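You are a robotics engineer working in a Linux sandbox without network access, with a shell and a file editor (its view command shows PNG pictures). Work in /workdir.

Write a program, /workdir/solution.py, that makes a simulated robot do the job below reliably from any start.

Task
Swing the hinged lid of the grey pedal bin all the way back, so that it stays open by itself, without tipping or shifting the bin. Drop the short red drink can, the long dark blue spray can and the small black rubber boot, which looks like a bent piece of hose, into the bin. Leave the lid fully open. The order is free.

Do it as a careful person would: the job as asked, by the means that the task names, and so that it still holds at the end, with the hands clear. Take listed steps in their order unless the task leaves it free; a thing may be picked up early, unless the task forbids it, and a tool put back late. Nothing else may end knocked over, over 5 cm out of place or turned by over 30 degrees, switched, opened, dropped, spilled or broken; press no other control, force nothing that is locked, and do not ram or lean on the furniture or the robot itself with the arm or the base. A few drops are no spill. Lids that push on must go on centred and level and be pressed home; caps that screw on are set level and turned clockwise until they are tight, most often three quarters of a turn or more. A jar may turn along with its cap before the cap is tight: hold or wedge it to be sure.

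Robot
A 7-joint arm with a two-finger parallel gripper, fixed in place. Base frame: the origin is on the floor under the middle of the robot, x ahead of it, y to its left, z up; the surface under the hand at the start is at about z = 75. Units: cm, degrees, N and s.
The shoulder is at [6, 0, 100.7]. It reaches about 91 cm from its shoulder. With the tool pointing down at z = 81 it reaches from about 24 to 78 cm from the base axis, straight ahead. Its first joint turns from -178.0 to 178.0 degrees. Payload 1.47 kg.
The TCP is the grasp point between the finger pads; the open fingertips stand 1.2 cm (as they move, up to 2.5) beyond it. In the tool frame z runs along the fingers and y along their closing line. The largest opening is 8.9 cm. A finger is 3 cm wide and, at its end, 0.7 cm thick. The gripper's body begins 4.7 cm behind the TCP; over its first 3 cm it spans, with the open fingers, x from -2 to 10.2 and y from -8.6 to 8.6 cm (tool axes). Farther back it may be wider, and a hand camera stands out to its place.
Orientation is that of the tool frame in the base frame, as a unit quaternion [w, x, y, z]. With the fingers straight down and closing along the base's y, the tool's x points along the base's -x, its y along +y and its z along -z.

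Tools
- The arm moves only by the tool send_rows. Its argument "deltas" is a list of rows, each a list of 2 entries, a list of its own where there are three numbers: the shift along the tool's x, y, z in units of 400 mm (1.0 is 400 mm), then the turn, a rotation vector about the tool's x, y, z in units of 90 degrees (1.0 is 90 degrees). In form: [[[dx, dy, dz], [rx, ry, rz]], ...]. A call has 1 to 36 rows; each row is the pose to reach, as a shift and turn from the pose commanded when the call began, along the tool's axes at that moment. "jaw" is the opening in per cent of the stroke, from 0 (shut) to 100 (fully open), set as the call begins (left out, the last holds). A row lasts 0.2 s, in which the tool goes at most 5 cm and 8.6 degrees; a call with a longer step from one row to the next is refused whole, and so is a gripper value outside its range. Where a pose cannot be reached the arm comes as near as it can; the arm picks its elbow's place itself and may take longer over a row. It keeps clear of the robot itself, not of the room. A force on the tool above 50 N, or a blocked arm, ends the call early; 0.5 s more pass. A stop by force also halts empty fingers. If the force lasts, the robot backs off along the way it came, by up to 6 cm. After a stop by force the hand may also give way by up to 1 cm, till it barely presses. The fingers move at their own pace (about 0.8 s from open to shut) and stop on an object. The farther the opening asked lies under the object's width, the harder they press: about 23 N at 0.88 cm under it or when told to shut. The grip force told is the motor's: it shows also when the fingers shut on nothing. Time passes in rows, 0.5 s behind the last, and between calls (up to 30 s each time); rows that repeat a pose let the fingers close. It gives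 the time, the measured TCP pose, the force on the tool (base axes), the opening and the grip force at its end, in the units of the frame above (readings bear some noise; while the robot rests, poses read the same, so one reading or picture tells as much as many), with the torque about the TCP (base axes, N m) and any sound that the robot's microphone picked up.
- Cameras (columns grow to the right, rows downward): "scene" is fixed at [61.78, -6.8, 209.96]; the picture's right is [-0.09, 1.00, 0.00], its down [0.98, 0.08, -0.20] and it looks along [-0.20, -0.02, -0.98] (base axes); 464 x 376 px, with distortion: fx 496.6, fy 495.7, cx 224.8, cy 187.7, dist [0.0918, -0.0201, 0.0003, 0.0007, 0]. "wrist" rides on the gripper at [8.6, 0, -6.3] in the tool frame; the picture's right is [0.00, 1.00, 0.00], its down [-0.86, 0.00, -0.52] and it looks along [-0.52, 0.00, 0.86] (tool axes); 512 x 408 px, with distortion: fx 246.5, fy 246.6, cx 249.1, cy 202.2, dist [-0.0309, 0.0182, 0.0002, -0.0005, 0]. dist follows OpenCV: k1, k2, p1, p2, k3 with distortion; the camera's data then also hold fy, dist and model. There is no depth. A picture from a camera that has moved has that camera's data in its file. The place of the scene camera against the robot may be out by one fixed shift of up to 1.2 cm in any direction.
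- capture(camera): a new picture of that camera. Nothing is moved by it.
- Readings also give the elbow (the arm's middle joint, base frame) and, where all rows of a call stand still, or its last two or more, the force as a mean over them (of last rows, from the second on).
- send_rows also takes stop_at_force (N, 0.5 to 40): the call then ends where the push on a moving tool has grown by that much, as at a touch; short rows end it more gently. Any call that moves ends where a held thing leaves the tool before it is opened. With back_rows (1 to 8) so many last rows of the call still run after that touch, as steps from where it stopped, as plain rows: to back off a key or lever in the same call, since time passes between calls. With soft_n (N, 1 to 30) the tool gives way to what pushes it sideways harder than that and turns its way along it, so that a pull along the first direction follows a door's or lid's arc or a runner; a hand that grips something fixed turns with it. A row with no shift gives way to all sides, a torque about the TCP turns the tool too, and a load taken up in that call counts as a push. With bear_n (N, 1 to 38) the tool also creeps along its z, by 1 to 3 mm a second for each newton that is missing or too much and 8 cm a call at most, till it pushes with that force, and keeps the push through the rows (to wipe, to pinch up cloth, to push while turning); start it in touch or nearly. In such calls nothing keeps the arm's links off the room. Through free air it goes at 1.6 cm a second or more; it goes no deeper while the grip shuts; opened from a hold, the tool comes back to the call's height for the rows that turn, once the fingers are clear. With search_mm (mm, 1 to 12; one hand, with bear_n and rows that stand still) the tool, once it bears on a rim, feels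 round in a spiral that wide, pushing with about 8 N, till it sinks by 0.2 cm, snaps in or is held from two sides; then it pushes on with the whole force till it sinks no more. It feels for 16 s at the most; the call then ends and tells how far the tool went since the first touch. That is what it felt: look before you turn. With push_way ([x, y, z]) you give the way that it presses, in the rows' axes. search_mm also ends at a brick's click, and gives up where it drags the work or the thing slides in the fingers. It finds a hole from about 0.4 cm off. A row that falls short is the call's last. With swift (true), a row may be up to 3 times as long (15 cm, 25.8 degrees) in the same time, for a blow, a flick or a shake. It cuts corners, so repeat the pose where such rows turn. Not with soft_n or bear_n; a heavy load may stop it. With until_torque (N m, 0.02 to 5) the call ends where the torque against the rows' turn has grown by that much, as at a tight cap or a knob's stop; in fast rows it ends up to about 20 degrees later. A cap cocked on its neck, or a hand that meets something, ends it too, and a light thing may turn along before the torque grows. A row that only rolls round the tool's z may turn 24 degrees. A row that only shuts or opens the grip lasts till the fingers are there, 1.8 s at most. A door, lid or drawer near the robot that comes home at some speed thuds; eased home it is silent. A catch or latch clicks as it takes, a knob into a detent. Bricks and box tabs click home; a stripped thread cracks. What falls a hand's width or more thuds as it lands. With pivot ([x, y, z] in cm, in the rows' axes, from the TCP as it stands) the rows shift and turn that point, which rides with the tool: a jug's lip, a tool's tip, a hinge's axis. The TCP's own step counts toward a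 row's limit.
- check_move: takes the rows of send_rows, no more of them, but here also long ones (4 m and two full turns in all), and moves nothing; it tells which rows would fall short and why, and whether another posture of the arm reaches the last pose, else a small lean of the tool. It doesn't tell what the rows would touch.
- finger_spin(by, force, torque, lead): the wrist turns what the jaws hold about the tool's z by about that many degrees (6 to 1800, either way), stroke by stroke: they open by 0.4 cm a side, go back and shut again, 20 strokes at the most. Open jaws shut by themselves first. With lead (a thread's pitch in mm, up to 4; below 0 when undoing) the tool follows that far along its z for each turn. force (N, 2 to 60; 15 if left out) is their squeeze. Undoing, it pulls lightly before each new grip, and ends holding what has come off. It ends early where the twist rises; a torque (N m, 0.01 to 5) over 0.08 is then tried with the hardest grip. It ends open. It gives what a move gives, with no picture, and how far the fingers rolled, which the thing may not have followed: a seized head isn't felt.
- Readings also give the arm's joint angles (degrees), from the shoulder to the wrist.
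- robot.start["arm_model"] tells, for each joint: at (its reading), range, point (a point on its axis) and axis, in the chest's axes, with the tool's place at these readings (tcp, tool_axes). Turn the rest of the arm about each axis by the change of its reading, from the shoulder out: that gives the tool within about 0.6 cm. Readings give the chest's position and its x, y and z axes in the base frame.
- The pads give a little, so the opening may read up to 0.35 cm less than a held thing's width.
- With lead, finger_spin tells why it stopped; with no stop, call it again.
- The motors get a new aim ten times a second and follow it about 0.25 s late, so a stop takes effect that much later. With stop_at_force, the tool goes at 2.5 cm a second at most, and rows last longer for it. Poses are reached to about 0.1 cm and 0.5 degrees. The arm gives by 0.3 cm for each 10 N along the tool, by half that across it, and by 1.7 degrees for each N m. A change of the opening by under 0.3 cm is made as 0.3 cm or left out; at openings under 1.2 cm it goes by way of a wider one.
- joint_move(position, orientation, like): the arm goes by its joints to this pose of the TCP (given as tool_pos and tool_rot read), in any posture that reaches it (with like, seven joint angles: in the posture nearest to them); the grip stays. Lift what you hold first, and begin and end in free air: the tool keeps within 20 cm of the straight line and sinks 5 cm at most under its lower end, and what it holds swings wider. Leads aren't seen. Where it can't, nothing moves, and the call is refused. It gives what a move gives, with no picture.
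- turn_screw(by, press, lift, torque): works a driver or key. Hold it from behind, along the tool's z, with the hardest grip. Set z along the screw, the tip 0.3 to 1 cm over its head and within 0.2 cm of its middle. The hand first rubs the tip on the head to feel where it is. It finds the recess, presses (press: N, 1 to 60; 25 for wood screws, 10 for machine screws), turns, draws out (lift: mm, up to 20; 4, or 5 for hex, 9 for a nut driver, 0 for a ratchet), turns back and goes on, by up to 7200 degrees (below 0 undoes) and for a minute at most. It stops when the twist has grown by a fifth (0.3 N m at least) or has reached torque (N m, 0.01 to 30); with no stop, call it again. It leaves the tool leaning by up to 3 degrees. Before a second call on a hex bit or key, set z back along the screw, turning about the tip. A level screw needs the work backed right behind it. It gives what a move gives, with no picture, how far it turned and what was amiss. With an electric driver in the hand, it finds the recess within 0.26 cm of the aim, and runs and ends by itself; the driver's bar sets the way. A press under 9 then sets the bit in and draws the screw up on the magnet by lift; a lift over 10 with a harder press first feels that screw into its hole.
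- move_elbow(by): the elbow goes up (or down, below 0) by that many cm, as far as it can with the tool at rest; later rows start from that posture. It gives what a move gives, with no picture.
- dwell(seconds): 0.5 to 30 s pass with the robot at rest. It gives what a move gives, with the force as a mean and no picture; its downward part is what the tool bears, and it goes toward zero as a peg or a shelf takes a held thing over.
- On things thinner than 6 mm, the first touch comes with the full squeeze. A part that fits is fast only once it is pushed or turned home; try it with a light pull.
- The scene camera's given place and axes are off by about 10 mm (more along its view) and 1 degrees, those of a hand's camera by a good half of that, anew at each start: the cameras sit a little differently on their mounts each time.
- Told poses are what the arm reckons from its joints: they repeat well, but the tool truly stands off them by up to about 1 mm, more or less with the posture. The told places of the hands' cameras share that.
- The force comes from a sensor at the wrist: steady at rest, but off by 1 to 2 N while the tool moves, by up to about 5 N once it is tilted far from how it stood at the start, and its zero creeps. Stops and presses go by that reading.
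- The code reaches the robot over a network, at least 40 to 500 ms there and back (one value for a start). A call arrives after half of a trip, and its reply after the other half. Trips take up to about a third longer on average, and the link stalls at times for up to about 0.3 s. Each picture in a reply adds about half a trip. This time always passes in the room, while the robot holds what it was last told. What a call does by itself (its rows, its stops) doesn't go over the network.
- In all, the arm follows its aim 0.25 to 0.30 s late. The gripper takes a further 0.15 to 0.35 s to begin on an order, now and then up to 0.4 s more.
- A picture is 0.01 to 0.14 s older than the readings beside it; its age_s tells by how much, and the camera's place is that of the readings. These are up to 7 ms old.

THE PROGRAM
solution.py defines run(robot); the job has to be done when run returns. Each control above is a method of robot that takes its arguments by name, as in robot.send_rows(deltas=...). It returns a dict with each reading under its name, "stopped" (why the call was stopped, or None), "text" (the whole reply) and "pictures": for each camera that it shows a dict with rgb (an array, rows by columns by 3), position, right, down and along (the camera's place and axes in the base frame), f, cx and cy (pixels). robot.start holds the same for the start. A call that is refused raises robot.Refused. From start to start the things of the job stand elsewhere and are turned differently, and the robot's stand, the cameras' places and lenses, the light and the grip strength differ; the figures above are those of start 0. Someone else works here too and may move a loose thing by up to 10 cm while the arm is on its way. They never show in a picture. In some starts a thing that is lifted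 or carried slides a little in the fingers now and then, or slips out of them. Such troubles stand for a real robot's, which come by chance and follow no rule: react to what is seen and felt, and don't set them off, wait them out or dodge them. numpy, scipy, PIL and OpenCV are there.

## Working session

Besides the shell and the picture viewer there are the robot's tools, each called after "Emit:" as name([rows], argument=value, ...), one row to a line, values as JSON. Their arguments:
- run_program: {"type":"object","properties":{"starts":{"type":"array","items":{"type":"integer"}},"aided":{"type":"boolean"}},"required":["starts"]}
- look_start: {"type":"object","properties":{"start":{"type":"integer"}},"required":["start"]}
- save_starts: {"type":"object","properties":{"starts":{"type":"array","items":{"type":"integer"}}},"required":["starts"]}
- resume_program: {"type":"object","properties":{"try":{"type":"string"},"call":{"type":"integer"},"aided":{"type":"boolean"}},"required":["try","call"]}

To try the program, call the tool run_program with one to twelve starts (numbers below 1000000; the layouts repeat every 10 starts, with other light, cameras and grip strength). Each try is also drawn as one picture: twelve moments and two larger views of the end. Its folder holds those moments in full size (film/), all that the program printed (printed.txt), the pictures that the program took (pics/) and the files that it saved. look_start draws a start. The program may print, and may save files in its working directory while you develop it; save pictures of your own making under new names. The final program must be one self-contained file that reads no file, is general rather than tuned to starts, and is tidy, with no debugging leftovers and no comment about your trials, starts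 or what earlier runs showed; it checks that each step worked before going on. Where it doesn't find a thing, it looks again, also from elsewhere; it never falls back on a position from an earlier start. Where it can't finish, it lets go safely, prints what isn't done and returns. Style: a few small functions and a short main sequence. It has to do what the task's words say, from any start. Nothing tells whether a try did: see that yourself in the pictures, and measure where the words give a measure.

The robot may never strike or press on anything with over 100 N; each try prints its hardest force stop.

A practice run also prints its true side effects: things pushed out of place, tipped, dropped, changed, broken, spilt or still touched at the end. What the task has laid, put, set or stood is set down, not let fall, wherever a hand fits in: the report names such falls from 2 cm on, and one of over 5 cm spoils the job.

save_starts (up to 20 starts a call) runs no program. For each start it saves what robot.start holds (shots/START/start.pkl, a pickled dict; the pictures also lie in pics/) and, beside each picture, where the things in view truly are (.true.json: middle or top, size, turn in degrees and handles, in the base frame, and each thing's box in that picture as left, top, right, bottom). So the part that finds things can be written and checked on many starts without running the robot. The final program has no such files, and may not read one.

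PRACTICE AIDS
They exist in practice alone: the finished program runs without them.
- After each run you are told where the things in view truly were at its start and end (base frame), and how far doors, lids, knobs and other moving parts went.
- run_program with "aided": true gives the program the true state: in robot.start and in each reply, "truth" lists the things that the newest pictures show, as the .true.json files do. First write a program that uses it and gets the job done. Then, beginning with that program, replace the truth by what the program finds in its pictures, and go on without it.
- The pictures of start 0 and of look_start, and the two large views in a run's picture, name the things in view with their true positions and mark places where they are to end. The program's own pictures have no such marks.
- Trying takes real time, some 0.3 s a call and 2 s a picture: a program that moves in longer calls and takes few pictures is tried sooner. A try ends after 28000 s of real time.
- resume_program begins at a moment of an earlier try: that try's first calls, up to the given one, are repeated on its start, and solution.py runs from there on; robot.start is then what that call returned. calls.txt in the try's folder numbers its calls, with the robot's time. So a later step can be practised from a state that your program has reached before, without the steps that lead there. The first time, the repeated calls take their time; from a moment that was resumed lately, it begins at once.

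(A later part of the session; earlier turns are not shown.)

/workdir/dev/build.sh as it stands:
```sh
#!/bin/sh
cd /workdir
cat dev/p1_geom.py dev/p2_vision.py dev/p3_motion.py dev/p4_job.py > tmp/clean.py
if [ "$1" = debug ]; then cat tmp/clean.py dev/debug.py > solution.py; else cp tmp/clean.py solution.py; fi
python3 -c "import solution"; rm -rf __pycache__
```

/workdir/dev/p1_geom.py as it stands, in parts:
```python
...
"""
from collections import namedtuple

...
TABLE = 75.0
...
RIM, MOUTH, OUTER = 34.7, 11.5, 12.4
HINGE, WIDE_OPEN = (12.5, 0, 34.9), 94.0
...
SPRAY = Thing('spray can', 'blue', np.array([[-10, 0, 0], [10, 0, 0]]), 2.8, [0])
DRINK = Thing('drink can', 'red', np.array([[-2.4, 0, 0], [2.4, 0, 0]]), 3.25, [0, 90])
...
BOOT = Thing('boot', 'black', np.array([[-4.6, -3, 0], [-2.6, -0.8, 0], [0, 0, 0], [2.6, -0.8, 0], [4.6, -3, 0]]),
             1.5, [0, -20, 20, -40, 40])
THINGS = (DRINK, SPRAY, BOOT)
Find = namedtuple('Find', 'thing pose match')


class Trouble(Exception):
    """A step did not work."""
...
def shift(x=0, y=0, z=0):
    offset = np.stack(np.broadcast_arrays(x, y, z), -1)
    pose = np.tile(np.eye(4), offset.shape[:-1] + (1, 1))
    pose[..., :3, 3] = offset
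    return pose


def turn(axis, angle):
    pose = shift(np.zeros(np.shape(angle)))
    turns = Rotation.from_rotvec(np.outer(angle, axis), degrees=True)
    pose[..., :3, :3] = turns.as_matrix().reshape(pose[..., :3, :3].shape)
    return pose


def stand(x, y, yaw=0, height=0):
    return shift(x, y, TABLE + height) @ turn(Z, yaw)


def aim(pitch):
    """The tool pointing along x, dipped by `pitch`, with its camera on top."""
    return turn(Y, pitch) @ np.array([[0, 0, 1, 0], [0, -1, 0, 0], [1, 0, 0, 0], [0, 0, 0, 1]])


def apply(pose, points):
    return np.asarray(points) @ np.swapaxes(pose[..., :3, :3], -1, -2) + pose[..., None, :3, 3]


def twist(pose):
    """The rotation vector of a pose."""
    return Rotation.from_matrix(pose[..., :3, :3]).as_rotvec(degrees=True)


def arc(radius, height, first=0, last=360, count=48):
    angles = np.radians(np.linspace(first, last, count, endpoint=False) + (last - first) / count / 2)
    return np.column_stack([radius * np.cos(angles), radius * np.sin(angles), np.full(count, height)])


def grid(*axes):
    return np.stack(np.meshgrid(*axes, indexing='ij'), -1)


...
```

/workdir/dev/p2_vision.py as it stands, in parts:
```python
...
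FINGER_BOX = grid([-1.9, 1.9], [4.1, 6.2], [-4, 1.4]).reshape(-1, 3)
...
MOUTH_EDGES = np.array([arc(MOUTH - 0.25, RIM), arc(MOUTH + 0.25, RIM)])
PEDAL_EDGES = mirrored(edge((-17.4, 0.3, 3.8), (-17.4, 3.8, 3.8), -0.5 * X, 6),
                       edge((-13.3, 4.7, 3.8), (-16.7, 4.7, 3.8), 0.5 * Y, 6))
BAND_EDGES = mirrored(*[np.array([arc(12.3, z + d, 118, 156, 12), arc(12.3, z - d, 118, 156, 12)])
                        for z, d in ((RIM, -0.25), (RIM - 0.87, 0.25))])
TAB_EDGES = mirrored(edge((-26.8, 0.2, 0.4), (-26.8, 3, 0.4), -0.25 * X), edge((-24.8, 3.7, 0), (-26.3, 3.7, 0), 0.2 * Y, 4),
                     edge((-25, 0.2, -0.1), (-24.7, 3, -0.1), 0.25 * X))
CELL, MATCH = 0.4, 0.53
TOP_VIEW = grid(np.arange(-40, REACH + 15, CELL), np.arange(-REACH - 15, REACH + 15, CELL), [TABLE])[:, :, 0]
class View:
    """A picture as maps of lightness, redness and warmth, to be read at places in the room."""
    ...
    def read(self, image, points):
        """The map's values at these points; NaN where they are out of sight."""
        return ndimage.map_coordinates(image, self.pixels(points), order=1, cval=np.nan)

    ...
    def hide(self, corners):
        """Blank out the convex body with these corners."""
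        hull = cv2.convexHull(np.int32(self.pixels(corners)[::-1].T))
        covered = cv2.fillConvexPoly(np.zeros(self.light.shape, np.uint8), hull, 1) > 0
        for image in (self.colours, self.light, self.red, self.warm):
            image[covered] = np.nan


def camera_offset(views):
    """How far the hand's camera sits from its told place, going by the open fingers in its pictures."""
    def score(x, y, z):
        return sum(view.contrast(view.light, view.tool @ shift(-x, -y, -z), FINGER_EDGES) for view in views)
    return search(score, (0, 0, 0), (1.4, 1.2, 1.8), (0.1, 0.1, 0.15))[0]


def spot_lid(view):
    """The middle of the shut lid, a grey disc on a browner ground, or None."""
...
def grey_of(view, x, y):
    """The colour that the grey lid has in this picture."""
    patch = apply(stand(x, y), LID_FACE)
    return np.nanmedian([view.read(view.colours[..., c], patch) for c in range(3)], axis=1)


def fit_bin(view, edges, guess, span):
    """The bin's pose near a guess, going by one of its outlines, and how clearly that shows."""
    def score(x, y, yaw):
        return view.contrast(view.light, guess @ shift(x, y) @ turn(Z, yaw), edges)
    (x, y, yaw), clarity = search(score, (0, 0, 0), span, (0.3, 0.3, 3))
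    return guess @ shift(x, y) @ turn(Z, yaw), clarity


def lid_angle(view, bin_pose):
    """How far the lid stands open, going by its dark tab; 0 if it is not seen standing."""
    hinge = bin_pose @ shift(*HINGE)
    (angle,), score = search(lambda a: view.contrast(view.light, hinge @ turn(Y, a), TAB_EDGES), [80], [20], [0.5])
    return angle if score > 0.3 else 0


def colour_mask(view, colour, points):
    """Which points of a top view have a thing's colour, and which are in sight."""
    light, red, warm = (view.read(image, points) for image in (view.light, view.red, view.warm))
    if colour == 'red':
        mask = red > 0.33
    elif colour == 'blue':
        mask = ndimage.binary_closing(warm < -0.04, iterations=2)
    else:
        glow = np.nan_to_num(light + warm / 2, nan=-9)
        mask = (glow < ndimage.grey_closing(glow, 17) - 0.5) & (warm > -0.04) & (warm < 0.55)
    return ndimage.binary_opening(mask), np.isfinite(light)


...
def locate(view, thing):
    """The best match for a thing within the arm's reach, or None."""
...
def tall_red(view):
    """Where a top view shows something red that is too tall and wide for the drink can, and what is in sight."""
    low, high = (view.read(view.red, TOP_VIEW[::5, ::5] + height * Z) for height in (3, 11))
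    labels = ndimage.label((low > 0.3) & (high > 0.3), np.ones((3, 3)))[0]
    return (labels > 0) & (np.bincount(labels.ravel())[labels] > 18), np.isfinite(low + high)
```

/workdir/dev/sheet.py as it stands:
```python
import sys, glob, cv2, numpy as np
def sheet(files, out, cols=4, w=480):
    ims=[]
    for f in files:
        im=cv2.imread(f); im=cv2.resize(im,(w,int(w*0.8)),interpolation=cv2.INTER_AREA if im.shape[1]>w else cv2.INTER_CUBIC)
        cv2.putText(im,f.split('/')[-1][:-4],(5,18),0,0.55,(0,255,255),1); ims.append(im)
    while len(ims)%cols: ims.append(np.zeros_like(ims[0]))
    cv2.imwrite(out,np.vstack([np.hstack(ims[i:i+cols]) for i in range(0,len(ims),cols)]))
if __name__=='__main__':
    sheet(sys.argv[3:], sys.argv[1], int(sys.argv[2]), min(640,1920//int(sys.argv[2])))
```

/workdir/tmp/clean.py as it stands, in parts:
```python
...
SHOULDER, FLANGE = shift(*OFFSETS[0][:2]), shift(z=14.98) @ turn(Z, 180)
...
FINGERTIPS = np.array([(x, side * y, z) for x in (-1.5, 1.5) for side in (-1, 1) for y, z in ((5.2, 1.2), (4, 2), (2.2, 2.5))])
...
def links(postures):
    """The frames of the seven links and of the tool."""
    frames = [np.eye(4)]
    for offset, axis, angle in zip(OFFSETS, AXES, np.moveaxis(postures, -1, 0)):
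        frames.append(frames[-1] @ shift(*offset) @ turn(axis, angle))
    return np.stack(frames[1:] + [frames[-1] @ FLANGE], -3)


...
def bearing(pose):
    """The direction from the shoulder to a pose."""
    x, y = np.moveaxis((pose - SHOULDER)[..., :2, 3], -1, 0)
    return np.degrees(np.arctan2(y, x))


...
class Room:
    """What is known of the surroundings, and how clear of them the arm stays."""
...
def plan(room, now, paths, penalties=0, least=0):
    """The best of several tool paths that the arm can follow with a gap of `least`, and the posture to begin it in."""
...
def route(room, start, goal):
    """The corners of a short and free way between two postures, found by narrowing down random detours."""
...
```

View /workdir/runs/010_start0/film.png

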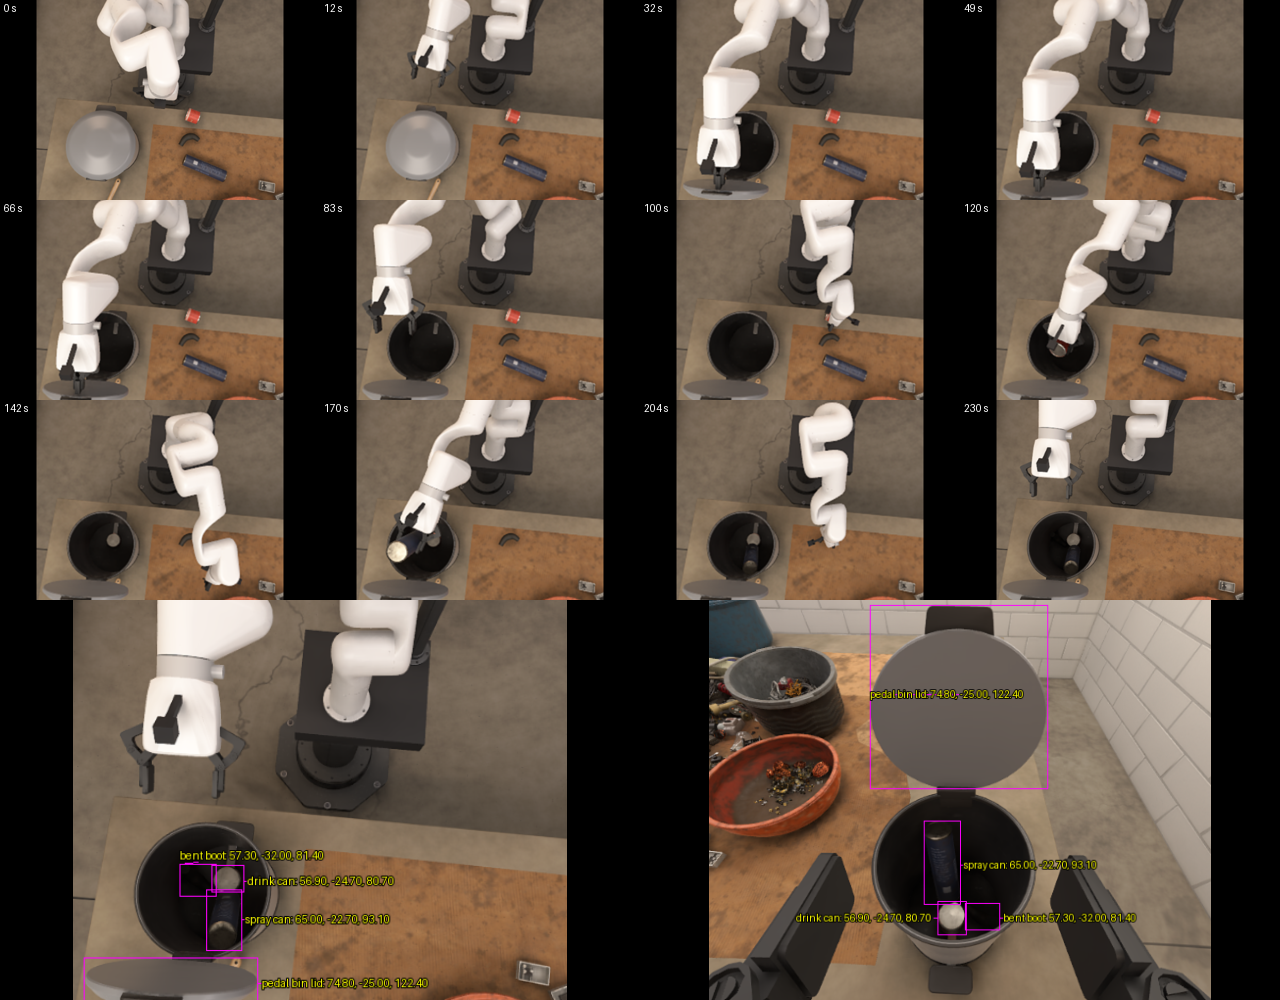

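```bash
cd /workdir && grep -vE "^ +(dwell|joint)|^ (plan|route)" runs/010_start0/printed.txt | sed -e "s/('pedal', [^)]*), //g; s/ T=\[[^]]*\]//; s/np\.//g" | cut -c1-170 | tail -n +12 | head -90; ls runs/010_start0/pics | grep png | tr '\n' ' '
```

```text
   send_ t=26.3 p=[ 69.6 -24.9 134.3] q=[  96  -27 -100   74   -9   37  -20] F=[-1.2, 0.7, -0.2] gap=0.0 stop=None 
   send_ t=78.5 p=[ 65.  -25.1 137.3] q=[ 80 -24 -88  78  -4  40 -22] F=[-1.0, 0.3, -0.2] gap=0.0 stop=None 
   send_ t=81.6 p=[ 65.  -25.1 137.3] q=[ 80 -24 -88  77  -4  41 -22] F=[-1.2, 0.3, -0.1] gap=8.89 stop=None 
   cap 5 wrist check_lid [('drink', [41.4, 12.1, 78.2], 74.0, 0), ('waste', [60.0, -25.0, 77.4], -90.0, None), ('bent ', [53.3, 11.2, 76.4], 128.0, 11), ('spray', [65.7, 
 fit_bin 0.1s (array([ 60.42, -25.  ,  75.  ,   1.53]), 0.9)
 lid_angle 0.0s 100.44444444444444
   cap 6 wrist look_at_table [('drink', [41.4, 12.1, 78.2], 74.0, 0), ('bent ', [53.3, 11.2, 76.4], 128.0, 11), ('spray', [65.7, 19.2, 77.8], 73.0, 0)]
 locate 0.1s ('drink can', (array([42.11, 12.55, 78.25, 75.  ]), 0.92, ''))
 locate 0.2s ('spray can', (array([66.2 , 18.93, 77.8 , 71.67]), 0.76, ''))
 locate 0.2s ('boot', (array([ 52.18,  10.7 ,  76.5 , 113.33]), 0.75, ''))
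   cap 7 wrist look_at_table [('drink', [41.4, 12.1, 78.2], 74.0, 0), ('bent ', [53.3, 11.2, 76.4], 128.0, 11), ('spray', [65.7, 19.2, 77.8], 73.0, 0), ('pedal', [60.0, -
 locate 0.1s ('drink can', (array([41.73, 12.78, 78.25, 71.67]), 0.93, ''))
 locate 0.0s ('spray can', None)
 locate 0.3s ('boot', (array([ 51.7 ,  11.1 ,  76.5 , 111.67]), 0.81, ''))
   send_ t=95.0 p=[41.7 12.7 88.7] q=[ 20 -11   0 143   0  48 -52] F=[-0.1, -0.5, -0.2] gap=8.89 stop=None 
   send_ t=99.8 p=[41.8 12.7 78.8] q=[ 19   3   0 148   0  29 -52] F=[-0.2, 0.2, 0.4] gap=8.89 stop=None 
   cap 8 wrist pick_up [('drink', [41.4, 12.1, 78.2], 74.0, 0), ('bent ', [53.3, 11.2, 76.4], 128.0, 11), ('spray', [65.7, 19.2, 77.8], 73.0, 0), ('pedal', [60.0, -25.0, 
   send_ t=103.2 p=[41.8 12.7 78.8] q=[ 19   3   0 148   0  29 -52] F=[-0.3, 0.1, 0.3] gap=6.33 stop=None 
   send_ t=105.8 p=[41.7 12.8 91.7] q=[ 19 -14   1 140   0  54 -52] F=[-0.1, 0.1, -0.2] gap=6.33 stop=None 
   cap 9 wrist drop_in [('drink', [59.9, -24.9, 120.0], -19.0, 45), ('bent ', [53.3, 11.2, 76.4], 128.0, 11), ('spray', [65.7, 19.2, 77.8], 73.0, 0), ('pedal', [45.0, -25
   send_ t=119.7 p=[ 60.1 -25.  111.1] q=[ -7  -6 -18 120  10  22 -15] F=[-1.2, 0.5, 0.2] gap=6.33 stop=None 
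   cap 10 wrist drop_in [('drink', [60.0, -25.0, 110.2], -19.0, 45), ('bent ', [53.3, 11.2, 76.4], 128.0, 11), ('spray', [65.7, 19.2, 77.8], 73.0, 0), ('pedal', [45.0, -2
   send_ t=122.9 p=[ 60.1 -25.  111.1] q=[ -7  -6 -18 120  10  22 -15] F=[-1.1, 0.4, 0.5] gap=8.89 stop=None ['heard: thud']
   cap 11 wrist drop_in [('drink', [57.0, -24.7, 80.7], -118.0, 90), ('bent ', [53.3, 11.2, 76.4], 128.0, 11), ('spray', [65.7, 19.2, 77.8], 73.0, 0), ('pedal', [45.0, -2
   send_ t=125.3 p=[ 60.1 -24.9 121. ] q=[ -8  -7 -17 105   5  37 -10] F=[-0.9, 0.0, 0.0] gap=8.89 stop=None 
   cap 12 wrist look_at_table [('drink', [57.0, -24.7, 80.7], -118.0, 90), ('bent ', [53.3, 11.2, 76.4], 128.0, 11), ('spray', [65.7, 19.2, 77.8], 73.0, 0)]
 locate 0.1s ('drink can', None)
 locate 0.2s ('spray can', (array([66.4 , 18.93, 77.8 , 70.  ]), 0.76, ''))
 locate 0.2s ('boot', (array([ 52.14,  10.72,  76.5 , 113.33]), 0.75, ''))
   cap 13 wrist look_at_table [('drink', [57.0, -24.7, 80.7], -118.0, 90), ('bent ', [53.3, 11.2, 76.4], 128.0, 11), ('spray', [65.7, 19.2, 77.8], 73.0, 0), ('casin', [71
 locate 0.0s ('drink can', None)
 locate 0.1s ('spray can', (array([65.78, 19.27, 77.8 , 71.67]), 0.84, ''))
 locate 0.1s ('boot', (array([ 52.43,  11.85,  76.5 , 105.  ]), 0.55, ''))
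   send_ t=134.1 p=[65.7 19.2 88.4] q=[ 16  35   2  82  -1  63 -53] F=[-0.4, 0.3, 0.4] gap=8.89 stop=None 
   send_ t=138.5 p=[65.7 19.2 80.4] q=[ 16  41   3  86  -2  53 -53] F=[-0.3, 0.0, -0.4] gap=8.89 stop=stopped in row 6: the force on the tool changed by as much as was as
stopped: stopped in row 6: the force on the tool changed by as much as was asked; the commanded pose now lies on the row's line, as far along as the tool got
   send_ t=140.7 p=[65.8 19.3 80.5] q=[ 16  41   3  86  -2  53 -53] F=[-0.1, 0.4, 0.0] gap=8.89 stop=None 
   send_ t=142.3 p=[65.7 19.4 90.4] q=[ 16  34   3  80  -2  66 -53] F=[-0.2, -0.1, -0.2] gap=8.89 stop=None 
   cap 14 wrist look_at_table [('drink', [57.0, -24.7, 80.7], -118.0, 90), ('bent ', [53.3, 11.2, 76.4], 128.0, 11), ('spray', [62.6, 27.6, 77.8], 29.0, 117)]
 locate 0.1s ('drink can', None)
 locate 0.2s ('spray can', (array([63.28, 27.44, 77.8 , 26.67]), 0.81, ''))
 locate 0.2s ('boot', (array([ 52.06,  11.19,  76.5 , 108.33]), 0.77, ''))
   cap 15 wrist look_at_table [('drink', [57.0, -24.7, 80.7], -118.0, 90), ('bent ', [53.3, 11.2, 76.4], 128.0, 11), ('spray', [62.6, 27.6, 77.8], 29.0, 117), ('casin', [
 locate 0.0s ('drink can', None)
 locate 0.1s ('spray can', (array([62.47, 27.54, 77.8 , 28.33]), 0.87, ''))
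 locate 0.2s ('boot', None)
   send_ t=152.7 p=[62.5 27.6 88.2] q=[25 36  1 81 -1 64 -2] F=[-0.1, 0.0, -0.2] gap=8.89 stop=None 
   send_ t=157.4 p=[62.5 27.5 78.3] q=[25 43  1 86 -1 51 -1] F=[-0.2, 0.1, 0.2] gap=8.89 stop=None 
   cap 16 wrist pick_up [('drink', [57.0, -24.7, 80.7], -118.0, 90), ('bent ', [53.3, 11.2, 76.4], 128.0, 11), ('spray', [62.6, 27.6, 77.8], 29.0, 117), ('casin', [71.2, 
   send_ t=160.6 p=[62.5 27.5 78.4] q=[25 43  1 86 -1 51 -1] F=[-0.3, 0.1, 0.2] gap=5.63 stop=None 
   send_ t=162.8 p=[62.4 27.5 91.2] q=[25 34  2 80 -1 67 -2] F=[-0.3, 0.0, -0.6] gap=5.63 stop=None 
   cap 17 wrist drop_in [('drink', [57.0, -24.7, 80.7], -118.0, 90), ('bent ', [53.3, 11.2, 76.4], 128.0, 11), ('spray', [60.5, -25.0, 128.3], -16.0, 96)]
   send_ t=177.7 p=[ 59.9 -24.9 115.4] q=[ 40 -14 -62 135   0 -23 -12] F=[-1.8, 0.6, -0.4] gap=5.63 stop=None 
   cap 18 wrist drop_in [('drink', [57.0, -24.7, 80.7], -118.0, 90), ('bent ', [53.3, 11.2, 76.4], 128.0, 11), ('spray', [60.5, -25.2, 115.4], -18.0, 97), ('pedal', [45.0
   send_ t=180.9 p=[ 59.9 -24.9 115.4] q=[ 40 -14 -62 135   0 -23 -12] F=[-1.8, 0.6, 0.3] gap=8.89 stop=None ['heard: thud']
   cap 19 wrist drop_in [('drink', [56.9, -24.7, 80.7], 9.0, 90), ('bent ', [53.3, 11.2, 76.4], 128.0, 11), ('spray', [64.8, -23.3, 93.3], 22.0, 69), ('pedal', [45.0, -25
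   send_ t=183.5 p=[ 59.8 -24.9 128.3] q=[  9 -15 -30 120   6  -2 -14] F=[-1.6, 0.7, -0.1] gap=8.89 stop=None 
   cap 20 wrist look_at_table [('drink', [56.9, -24.7, 80.7], 9.0, 90), ('bent ', [53.3, 11.2, 76.4], 128.0, 11), ('spray', [64.8, -23.3, 93.3], 22.0, 69)]
 locate 0.0s ('drink can', None)
 locate 0.0s ('spray can', None)
 locate 0.1s ('boot', (array([ 52.1 ,  11.01,  76.5 , 111.67]), 0.75, ''))
   cap 21 wrist look_at_table [('drink', [56.9, -24.7, 80.7], 9.0, 90), ('bent ', [53.3, 11.2, 76.4], 128.0, 11), ('spray', [64.8, -23.3, 93.3], 22.0, 69), ('pedal', [45.
 locate 0.0s ('drink can', None)
 locate 0.0s ('spray can', None)
 locate 0.2s ('boot', (array([ 51.63,  10.07,  76.5 , 118.33]), 0.82, ''))
   cap 22 wrist look_at_table [('drink', [56.9, -24.7, 80.7], 9.0, 90), ('bent ', [53.3, 11.2, 76.4], 128.0, 11), ('spray', [64.8, -23.3, 93.3], 22.0, 69), ('pedal', [45.
 locate 0.0s ('drink can', None)
 locate 0.0s ('spray can', None)
 locate 0.2s ('boot', (array([ 51.76,  10.27,  76.5 , 116.67]), 0.82, ''))
   send_ t=195.3 p=[51.7 10.3 87.9] q=[  9   6   3 125   0  48  76] F=[-0.1, -0.1, 0.4] gap=8.89 stop=None 
   send_ t=200.2 p=[51.7 10.2 77.8] q=[ 10  18   3 129  -2  33  77] F=[-0.3, -0.2, 0.5] gap=8.89 stop=None 
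   cap 23 wrist pick_up [('drink', [56.9, -24.7, 80.7], 9.0, 90), ('bent ', [53.3, 11.2, 76.4], 128.0, 11), ('spray', [64.8, -23.3, 93.3], 22.0, 69), ('casin', [71.2, 49.
   send_ t=203.8 p=[51.8 10.2 77.9] q=[ 10  18   3 129  -1  33  77] F=[-0.5, -0.5, 2.1] gap=2.55 stop=None 
   send_ t=206.0 p=[51.8 10.3 90.7] q=[ 10   4   3 123  -1  54  77] F=[-0.1, -0.2, -0.3] gap=2.55 stop=None 
   cap 24 wrist drop_in [('drink', [56.9, -24.7, 80.7], 9.0, 90), ('bent ', [59.8, -26.0, 120.5], 167.0, 42), ('spray', [64.8, -23.3, 93.3], 22.0, 69), ('pedal', [45.0, -
   send_ t=221.8 p=[ 58.6 -26.8 111.6] q=[-22  -6  -6 120  16  23 -22] F=[-0.7, 0.3, -0.1] gap=2.52 stop=None 
   cap 25 wrist drop_in [('drink', [56.9, -24.7, 80.7], 9.0, 90), ('bent ', [59.8, -26.1, 110.5], 167.0, 42), ('spray', [64.8, -23.3, 93.3], 22.0, 69), ('pedal', [45.0, -
   send_ t=225.2 p=[ 58.6 -26.7 111.6] q=[-22  -7  -6 120  15  23 -21] F=[-1.0, 0.3, 0.3] gap=8.89 stop=None ['heard: thud']
   cap 26 wrist drop_in [('drink', [56.9, -24.7, 80.7], 3.0, 90), ('bent ', [57.3, -32.0, 81.4], 50.0, 95), ('spray', [65.0, -22.7, 93.1], 19.0, 70), ('pedal', [45.0, -25
   send_ t=227.6 p=[ 58.5 -26.8 121.4] q=[-23  -8  -6 105  11  39 -16] F=[-1.2, 0.1, 0.2] gap=8.89 stop=None 
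   cap 27 wrist check_lid [('drink', [56.9, -24.7, 80.7], 3.0, 90), ('bent ', [57.3, -32.0, 81.4], 50.0, 95), ('spray', [65.0, -22.7, 93.1], 19.0, 70)]
 fit_bin 0.0s (array([ 60.32, -25.  ,  75.  ,   1.53]), 0.89)
 lid_angle 0.0s 100.44444444444444
000_scene.png 000_wrist.png 001_scene.png 007_wrist.png 008_wrist.png 012_wrist.png 077_wrist.png 079_wrist.png 083_wrist.png 087_wrist.png 095_wrist.png 098_wrist.png 100_wrist.png 104_wrist.png 107_wrist.png 116_wrist.png 120_wrist.png 123_wrist.png 131_wrist.png 133_wrist.png 136_wrist.png 140_wrist.png 144_wrist.png 146_wrist.png 149_wrist.png 158_wrist.png 160_wrist.png 162_wrist.png 166_wrist.png 
```

```bash
cd /workdir && python3 dev/sheet.py tmp/o.png 4 runs/010_start0/pics/{012,077,079,083,087,095,098,107,120,123,131,133,144,149,158,160}_wrist.png
```

```text
(no output)
```

View /workdir/tmp/o.png

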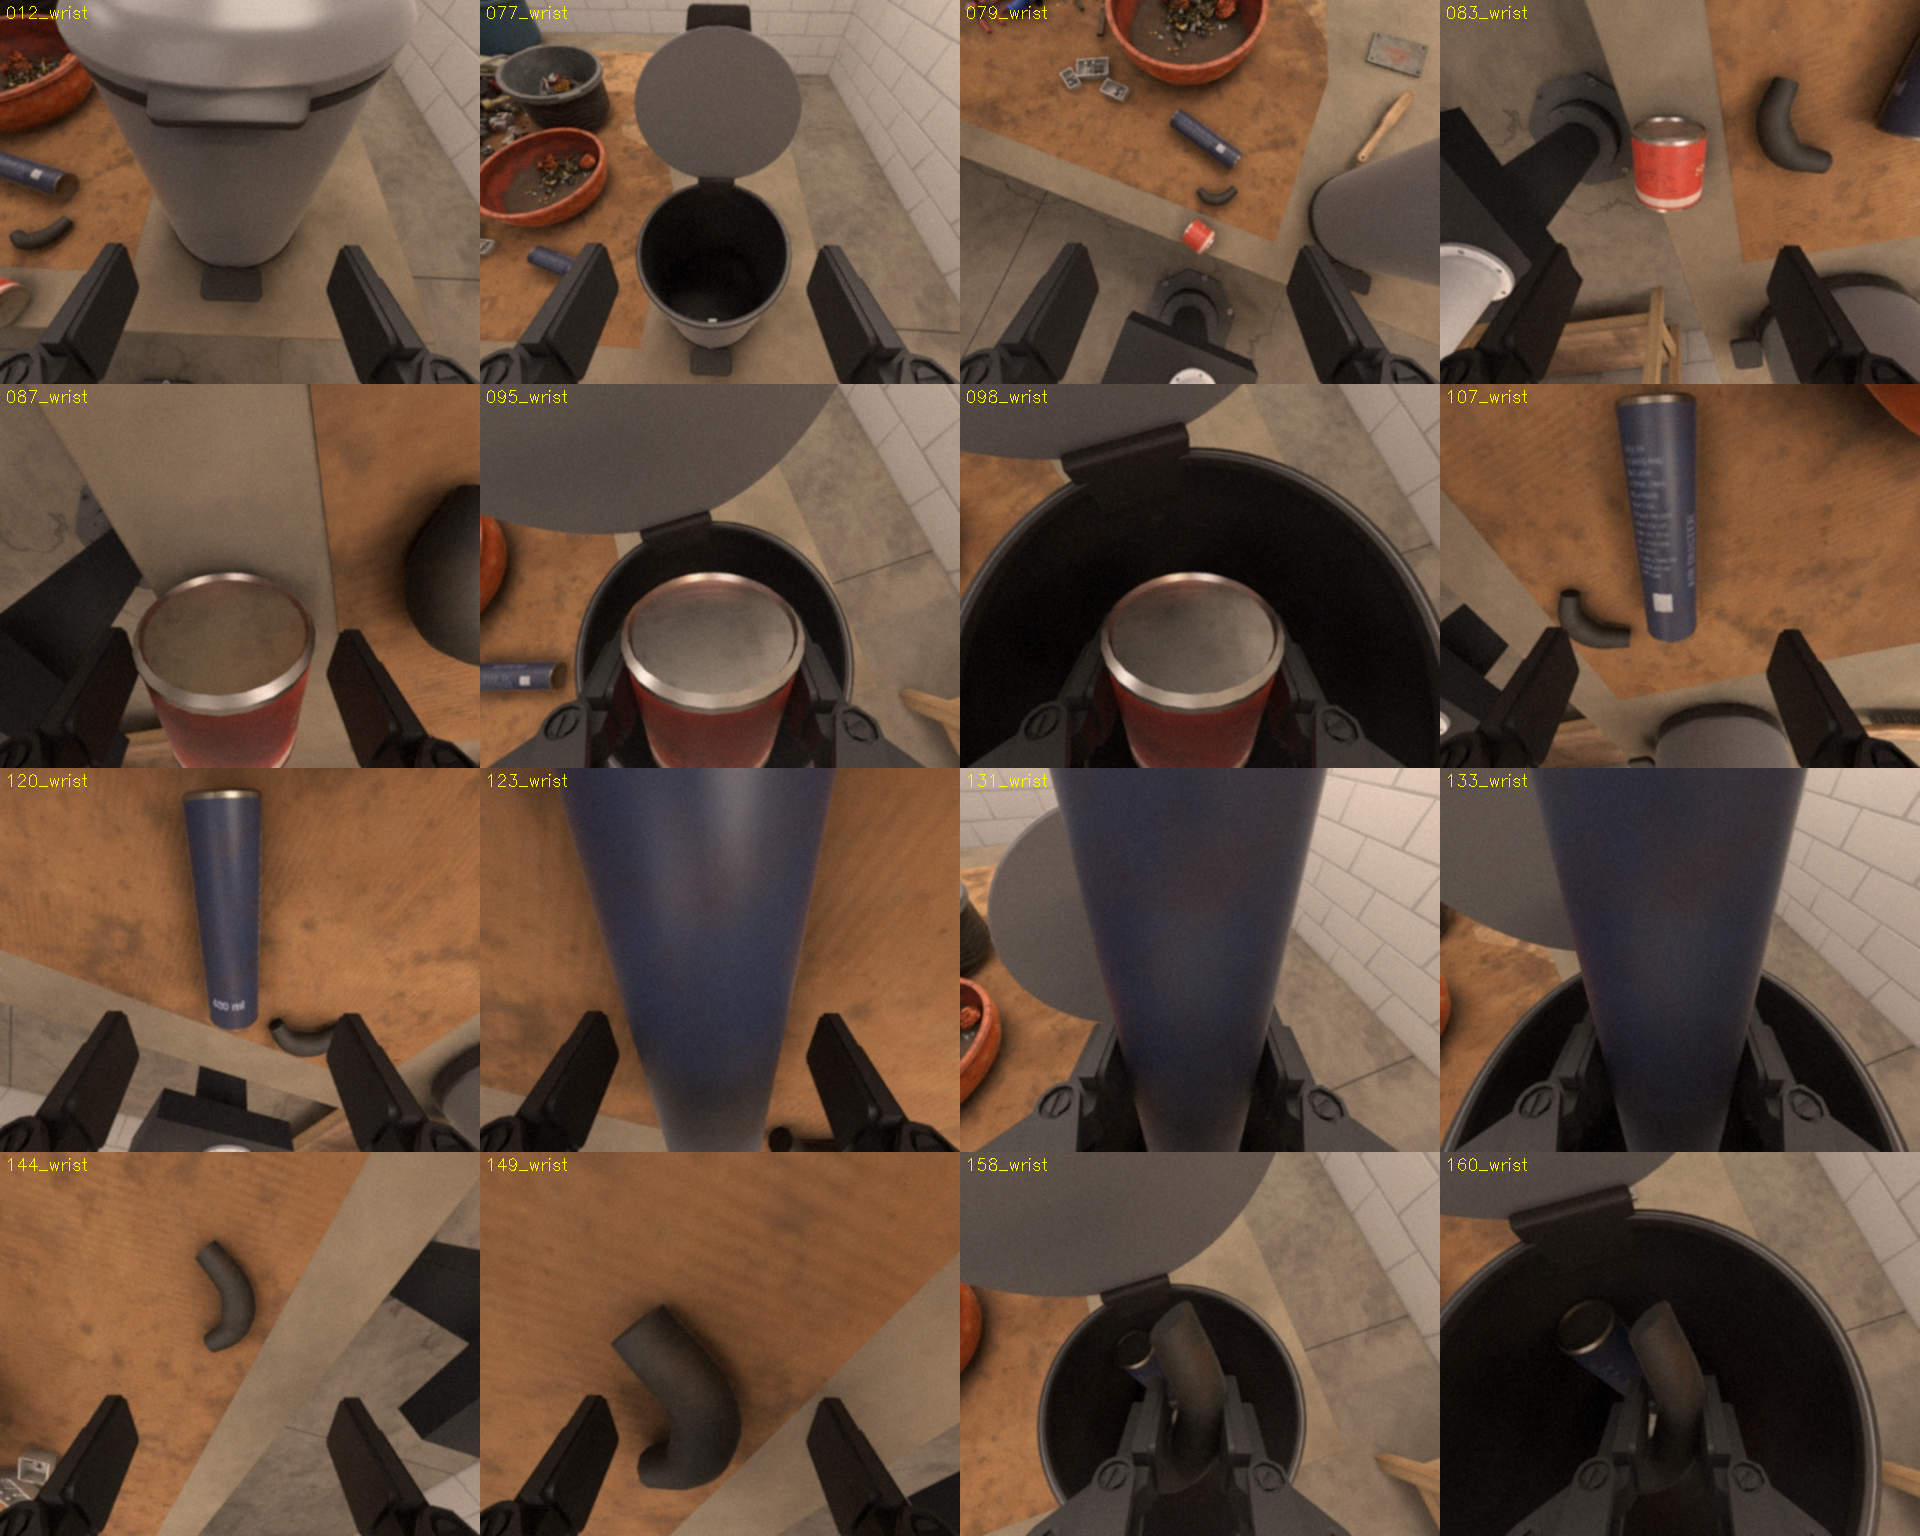

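```bash
cd /workdir && python3 - <<'EOF'
v=open('dev/p2_vision.py').read()
a=v.index('TAB_EDGES = '); b=v.index('CELL, MATCH')
v=v[:a]+v[b:]
a=v.index('def lid_angle'); b=v.index('def colour_mask')
v=v[:a]+v[b:]
open('dev/p2_vision.py','w').write(v)
p=open('dev/p1_geom.py').read()
p=p.replace("THINGS = (DRINK, SPRAY, BOOT)","THINGS = (SPRAY, DRINK, BOOT)").replace("Find = namedtuple('Find', 'thing pose match')\n","Find = namedtuple('Find', 'thing pose match')\nHeld = namedtuple('Held', 'thing pose path')\n")
open('dev/p1_geom.py','w').write(p)
EOF
cat > dev/p4_job.py <<'EOF'


# ---------------------------------------------------------------- moving

EMPTY = 1.0


class Arm:
    """The robot's controls and latest readings. A move that is refused or stopped raises Trouble."""

    def __init__(self, robot):
        self.robot, self.path = robot, None
        self.note(robot.start)
        self.offset, self.grey = 0, 0
        self.first_views = [View(robot.start['pictures']['wrist'], self.tool)]

    def note(self, reply):
        self.tool = shift(*reply['tool_pos'])
        self.tool[:3, :3] = Rotation.from_quat(np.roll(reply['tool_rot'], -1)).as_matrix()
        self.posture, self.force = np.array(reply['joint angles']), np.array(reply['force'])
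        self.gap = reply['finger_gap']

    def call(self, control, **arguments):
        try:
            reply = getattr(self.robot, control)(**arguments)
        except self.robot.Refused as refusal:
            raise Trouble(f'refused: {refusal}') from None
        self.note(reply)
        if reply['stopped']:
            raise Trouble(reply['stopped'])

    def follow(self, poses, **options):
        """Take the tool through these poses in straight lines."""
        rows = [np.zeros((2, 3))]
        for pose in inv(self.tool) @ poses:
            row = np.array([pose[:3, 3], twist(pose)])
            count = int(max(norm(row - rows[-1], axis=1) / (3, 7))) + 1
            rows.extend(np.linspace(rows[-1], row, count + 1)[1:])
        self.call('send_rows', deltas=(np.array(rows[1:]) / [[40], [90]]).tolist(), **options)
        if norm((self.tool - poses[-1])[:3, 3]) > 1:
            raise Trouble('the hand fell short')

    def retrace(self):
        """Go back to the start of the path that the tool is on."""
        path, self.path = self.path, None
        if path is not None:
            nearest = norm((path - self.tool)[:, :3, 3], axis=1).argmin()
            self.follow(path[max(nearest - 1, 0)::-1])

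    def jaw(self, percent):
        self.follow([self.tool] * 7, jaw=percent)

    def travel(self, room, goal):
        """Go to a posture by a free way, in moves that are short enough to stay on it."""
        corners = route(room, self.posture, goal)
        for start, end in zip(corners, corners[1:]):
            for posture in np.linspace(start, end, int(np.abs(end - start).max() / 45) + 2)[1:]:
                tool = links(posture)[7]
                self.call('joint_move', position=tool[:3, 3].tolist(), like=posture.tolist(),
                          orientation=np.roll(Rotation.from_matrix(tool[:3, :3]).as_quat(), 1).tolist())
                if room.held and self.gap < EMPTY:
                    raise Trouble('it slipped out of the fingers')

    def go(self, room, pose):
        self.travel(room, plan(room, self.posture, pose[None, None], least=1.5)[1])

    def close_in(self, room, offer, look=None, least=0):
        """Go to the start of the best path on offer, correcting it after each look, and return that path."""
        for _ in range(6):
            path, posture = plan(room, self.posture, *offer(room), least)
            if np.abs(posture - self.posture).max() < 6:
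                self.path = path
                return path
            self.travel(room, posture)
            if look:
                look(self, room)
        raise Trouble('it does not keep still')

    def look(self):
        """A picture from the hand with the open fingers blanked out. The first ones also calibrate the camera."""
        picture = self.robot.capture(camera='wrist')['pictures']['wrist']
        if len(self.first_views) < 3:
            self.first_views.append(View(picture, self.tool))
            self.offset = camera_offset(self.first_views)
        view = View(picture, self.tool, self.offset, self.grey)
        for side in (-1, 1):
            view.hide(apply(self.tool, FINGER_BOX * [1, side, 1]))
        return view


# ---------------------------------------------------------------- the lid

def outlook(direction, pitch):
    """A high pose near the robot from which the hand's camera overlooks the table."""
    return SHOULDER @ turn(Z, direction) @ shift(36, 0, 126) @ aim(pitch)


def facing(x, y):
    return stand(x, y, bearing(stand(x, y)))


def find_bin(arm, room):
    """Find the shut bin and which way it faces; its lid also gives the camera's white balance."""
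    middle = spot_lid(View(arm.robot.capture(camera='scene')['pictures']['scene'], arm.tool))
    directions = [0, -35, 35, -70, 70]
    if middle is not None:
        room.bin = facing(*middle)
        directions.insert(0, bearing(room.bin))
    for direction in directions:
        arm.go(room, outlook(direction, 36))
        view = arm.look()
        middle = spot_lid(view)
        if middle is not None:
            room.bin, clarity = fit_bin(view, PEDAL_EDGES, facing(*middle), (0.6, 0.6, 90))
            if clarity > 0.4:
                arm.grey = arm.grey + grey_of(view, *middle)
                return
    raise Trouble('the bin was not found')


def swings(room):
    """Paths on which a shut fingertip's corner goes in under the lid's tab and raises it upright, and their penalties."""
    angles = np.r_[-5, -5, -5, np.arange(-4, 89, 4), 90]
    reach = np.r_[30.5, 28, np.interp(angles[2:], (8, 20), (25.6, 24.5))]
    corners = room.bin @ shift(*HINGE) @ turn(Y, angles) @ shift(-reach) @ turn(Y, -angles)
    yaw, pitch = grid((0, -13, 13, -26, 26), (10, 18, 26)).reshape(-1, 2).T
    hands = turn(Z, yaw) @ aim(pitch) @ shift(-1.4, -0.6 * np.sign(yaw), -2.5)
    return corners @ hands[:, None], np.abs(yaw) / 10 + pitch / 5


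def look_at_band(arm, room):
    room.bin, clarity = fit_bin(arm.look(), BAND_EDGES, room.bin, (2.1, 2.1, 0))
    if clarity < 0.35:
        raise Trouble('the bin is not where it was seen')


def ease_back(arm, room):
    """Nudge the upright lid on, and tell whether its stop was felt."""
    onward, free = room.bin[:3, 0], arm.force
    for _ in range(40):
        arm.follow([shift(*0.08 * onward) @ arm.tool])
        if (free - arm.force) @ onward > 1.2:
            return True
    return False


def check_lid(arm, room):
    """See from the front, with the hand well clear, that the lid stays up and where the bin's mouth is."""
    arm.go(room, room.bin @ shift(-14, 0, 59) @ aim(22))
    pose, clarity = fit_bin(arm.look(), MOUTH_EDGES, room.bin, (11, 11, 0))
    if clarity < 0.55:
        room.lid = 0
        raise Trouble('the lid does not stand open')
    room.bin = pose


def open_lid(arm, room):
    find_bin(arm, room)
    path = arm.close_in(room, swings, look_at_band, least=-np.inf)
    arm.jaw(0)
    arm.follow(path[:3], stop_at_force=3)
    arm.follow(path[3:], stop_at_force=5)
    room.lid, arm.path = WIDE_OPEN, None
    if not ease_back(arm, room):
        print("The lid's stop was not felt, so it may not be all the way back.")
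    arm.follow([arm.tool @ shift(z=-7)])
    arm.jaw(100)
    check_lid(arm, room)


# ---------------------------------------------------------------- the things

def look_at_table(arm, room):
    """Note the things and the tall clutter in sight, and tell whether the thing in turn is among them."""
    view = arm.look()
    view.hide(apply(room.bin, np.vstack([arc(OUTER + 0.7, 0), arc(OUTER + 0.7, RIM + 1)])))
    view.hide(apply(room.bin, PEDAL_EDGES[1]))
    view.hide(apply(room.bin @ shift(*HINGE) @ turn(Y, room.lid) @ shift(-HINGE[0]), arc(OUTER + 2, 0)))
    tall, seen = tall_red(view)
    room.tall[seen] = tall[seen]
    finds = {thing.name: find for thing in THINGS if (find := locate(view, thing))}
    room.finds.update(finds)
    return room.target in finds


def survey(arm, room):
    """Look for the thing in turn where it was last seen, then all round the bin."""
    known = room.finds.pop(room.target, None)
    directions = [bearing(known.pose)] if known else []
    for direction in directions + [bearing(room.bin) + side for side in (45, 75, 20, -15, -45)]:
        arm.go(room, outlook(direction, 48))
        if look_at_table(arm, room):
            return
    raise Trouble('not found on the table')


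def look_at_target(arm, room):
    if not look_at_table(arm, room):
        raise Trouble('no longer where it was seen')


def grips(room):
    """Paths down to all sound grips on the thing in turn, and their penalties."""
    thing, pose, _ = room.finds[room.target]
    flip, skew, roll, dip = grid((0, 180), thing.skews, (0, -12, 12, -25, 25), (0, 12, 24, 35)).reshape(-1, 4).T
    poses = pose @ turn(Z, flip + skew) @ turn(X, roll) @ aim(90 - dip)
    short = np.maximum((TABLE + 0.35 - apply(poses, FINGERTIPS)[..., 2].min(1)) / -poses[:, 2, 2], 0.5)
    paths = poses[:, None] @ shift(z=-short[:, None] - [13, 9.5, 6, 3, 0])
    return paths[short < 1.8], (np.abs(skew) / 6 + np.abs(roll) / 3 + dip / 8)[short < 1.8]


def displacement(before, after):
    """How far a thing's ends lie from where they were."""
    old, new = (apply(find.pose, find.thing.spine) for find in (before, after))
    return min(norm(new - ends, axis=1).max() for ends in (old, old[::-1]))


def pick_up(arm, room):
    """Close in on the thing in turn, look once more from just above it, then grip it and lift it."""
    survey(arm, room)
    path = arm.close_in(room, grips, look_at_target)
    find = room.finds[room.target]
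    arm.follow(path[:3], stop_at_force=4)
    look_at_target(arm, room)
    if displacement(find, room.finds[room.target]) > 1.5:
        raise Trouble('it has moved')
    find, change = room.finds[room.target], room.finds[room.target].pose - find.pose
    arm.path = path = shift(*change[:2, 3]) @ path
    arm.follow(path[2:], stop_at_force=4)
    arm.jaw(0)
    if abs(arm.gap - 2 * find.thing.radius) > 1.2:
        arm.jaw(100)
        raise Trouble('the grip missed')
    room.held = Held(find.thing, inv(arm.tool) @ find.pose, path)
    arm.retrace()


def drops(room):
    """Paths that lower the held thing into the middle of the bin's mouth, and their penalties."""
    thing, held, _ = room.held
    yaw, pitch, depth = grid((0, -20, 20, -40, 40), (0, 15, 30, 45, 60), (1, 4, 7)).reshape(-1, 3).T
    poses = turn(Z, yaw) @ aim(pitch)
    spine = apply(poses @ held, thing.spine)
    low, high = spine.min(1), spine.max(1)
    x, y, _ = -(low + high).T / 2
    z = RIM - depth + thing.radius - low[:, 2]
    paths = room.bin @ shift(x[:, None], y[:, None], z[:, None] + np.outer(depth + 6, [1, 0.7, 0.35, 0])) @ poses[:, None]
    return paths, np.maximum(norm((high - low)[:, :2], axis=1) - 6, 0) ** 2 / 5 + np.abs(pitch - 45) / 15 - depth


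def let_go(arm, room):
    arm.jaw(100)
    room.held = None
    arm.retrace()


def drop_in(arm, room):
    """Carry the held thing over the bin, lower it into the mouth and let go; then see that it is off the table."""
    source = room.held.path[-1]
    try:
        arm.follow(arm.close_in(room, drops, least=1), stop_at_force=4)
    except Trouble:
        if arm.gap > EMPTY or norm((arm.tool - room.bin)[:2, 3]) > MOUTH / 2:
            raise
    let_go(arm, room)
    del room.finds[room.target]
    check_lid(arm, room)
    arm.go(room, outlook(bearing(source), 48))
    if look_at_table(arm, room):
        raise Trouble('it is still on the table')


def recover(arm, room):
    """Go back the way the hand came and empty it; a thing that is still held is set down where it lay."""
    arm.retrace()
    if room.held and arm.gap > EMPTY:
        path = arm.close_in(room, lambda room: (room.held.path[None], 0), least=-np.inf)
        with suppress(Trouble):
            arm.follow(path, stop_at_force=3)
    let_go(arm, room)


def run(robot):
    arm, room = Arm(robot), Room()
    left = list(THINGS)
    for _ in range(12):
        try:
            if not room.lid:
                open_lid(arm, room)
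            if not room.held:
                room.target = left[0].name
                pick_up(arm, room)
            drop_in(arm, room)
            left = [thing for thing in left if thing.name != room.target]
        except Trouble as trouble:
            print(f'Trouble with the {room.target if room.lid else "lid"}: {trouble}.')
            left.append(left.pop(0))
            with suppress(Trouble):
                recover(arm, room)
        if not left:
            return
    print('Not done:', ', '.join(['lid'] * (not room.lid) + [thing.name for thing in left]))
EOF
sed -i 's/^from collections import namedtuple/from collections import namedtuple\nfrom contextlib import suppress/' dev/p1_geom.py
sed -i "/_wrap('lid_angle'/d" dev/debug.py; dev/build.sh debug
```

```text
(no output)
```

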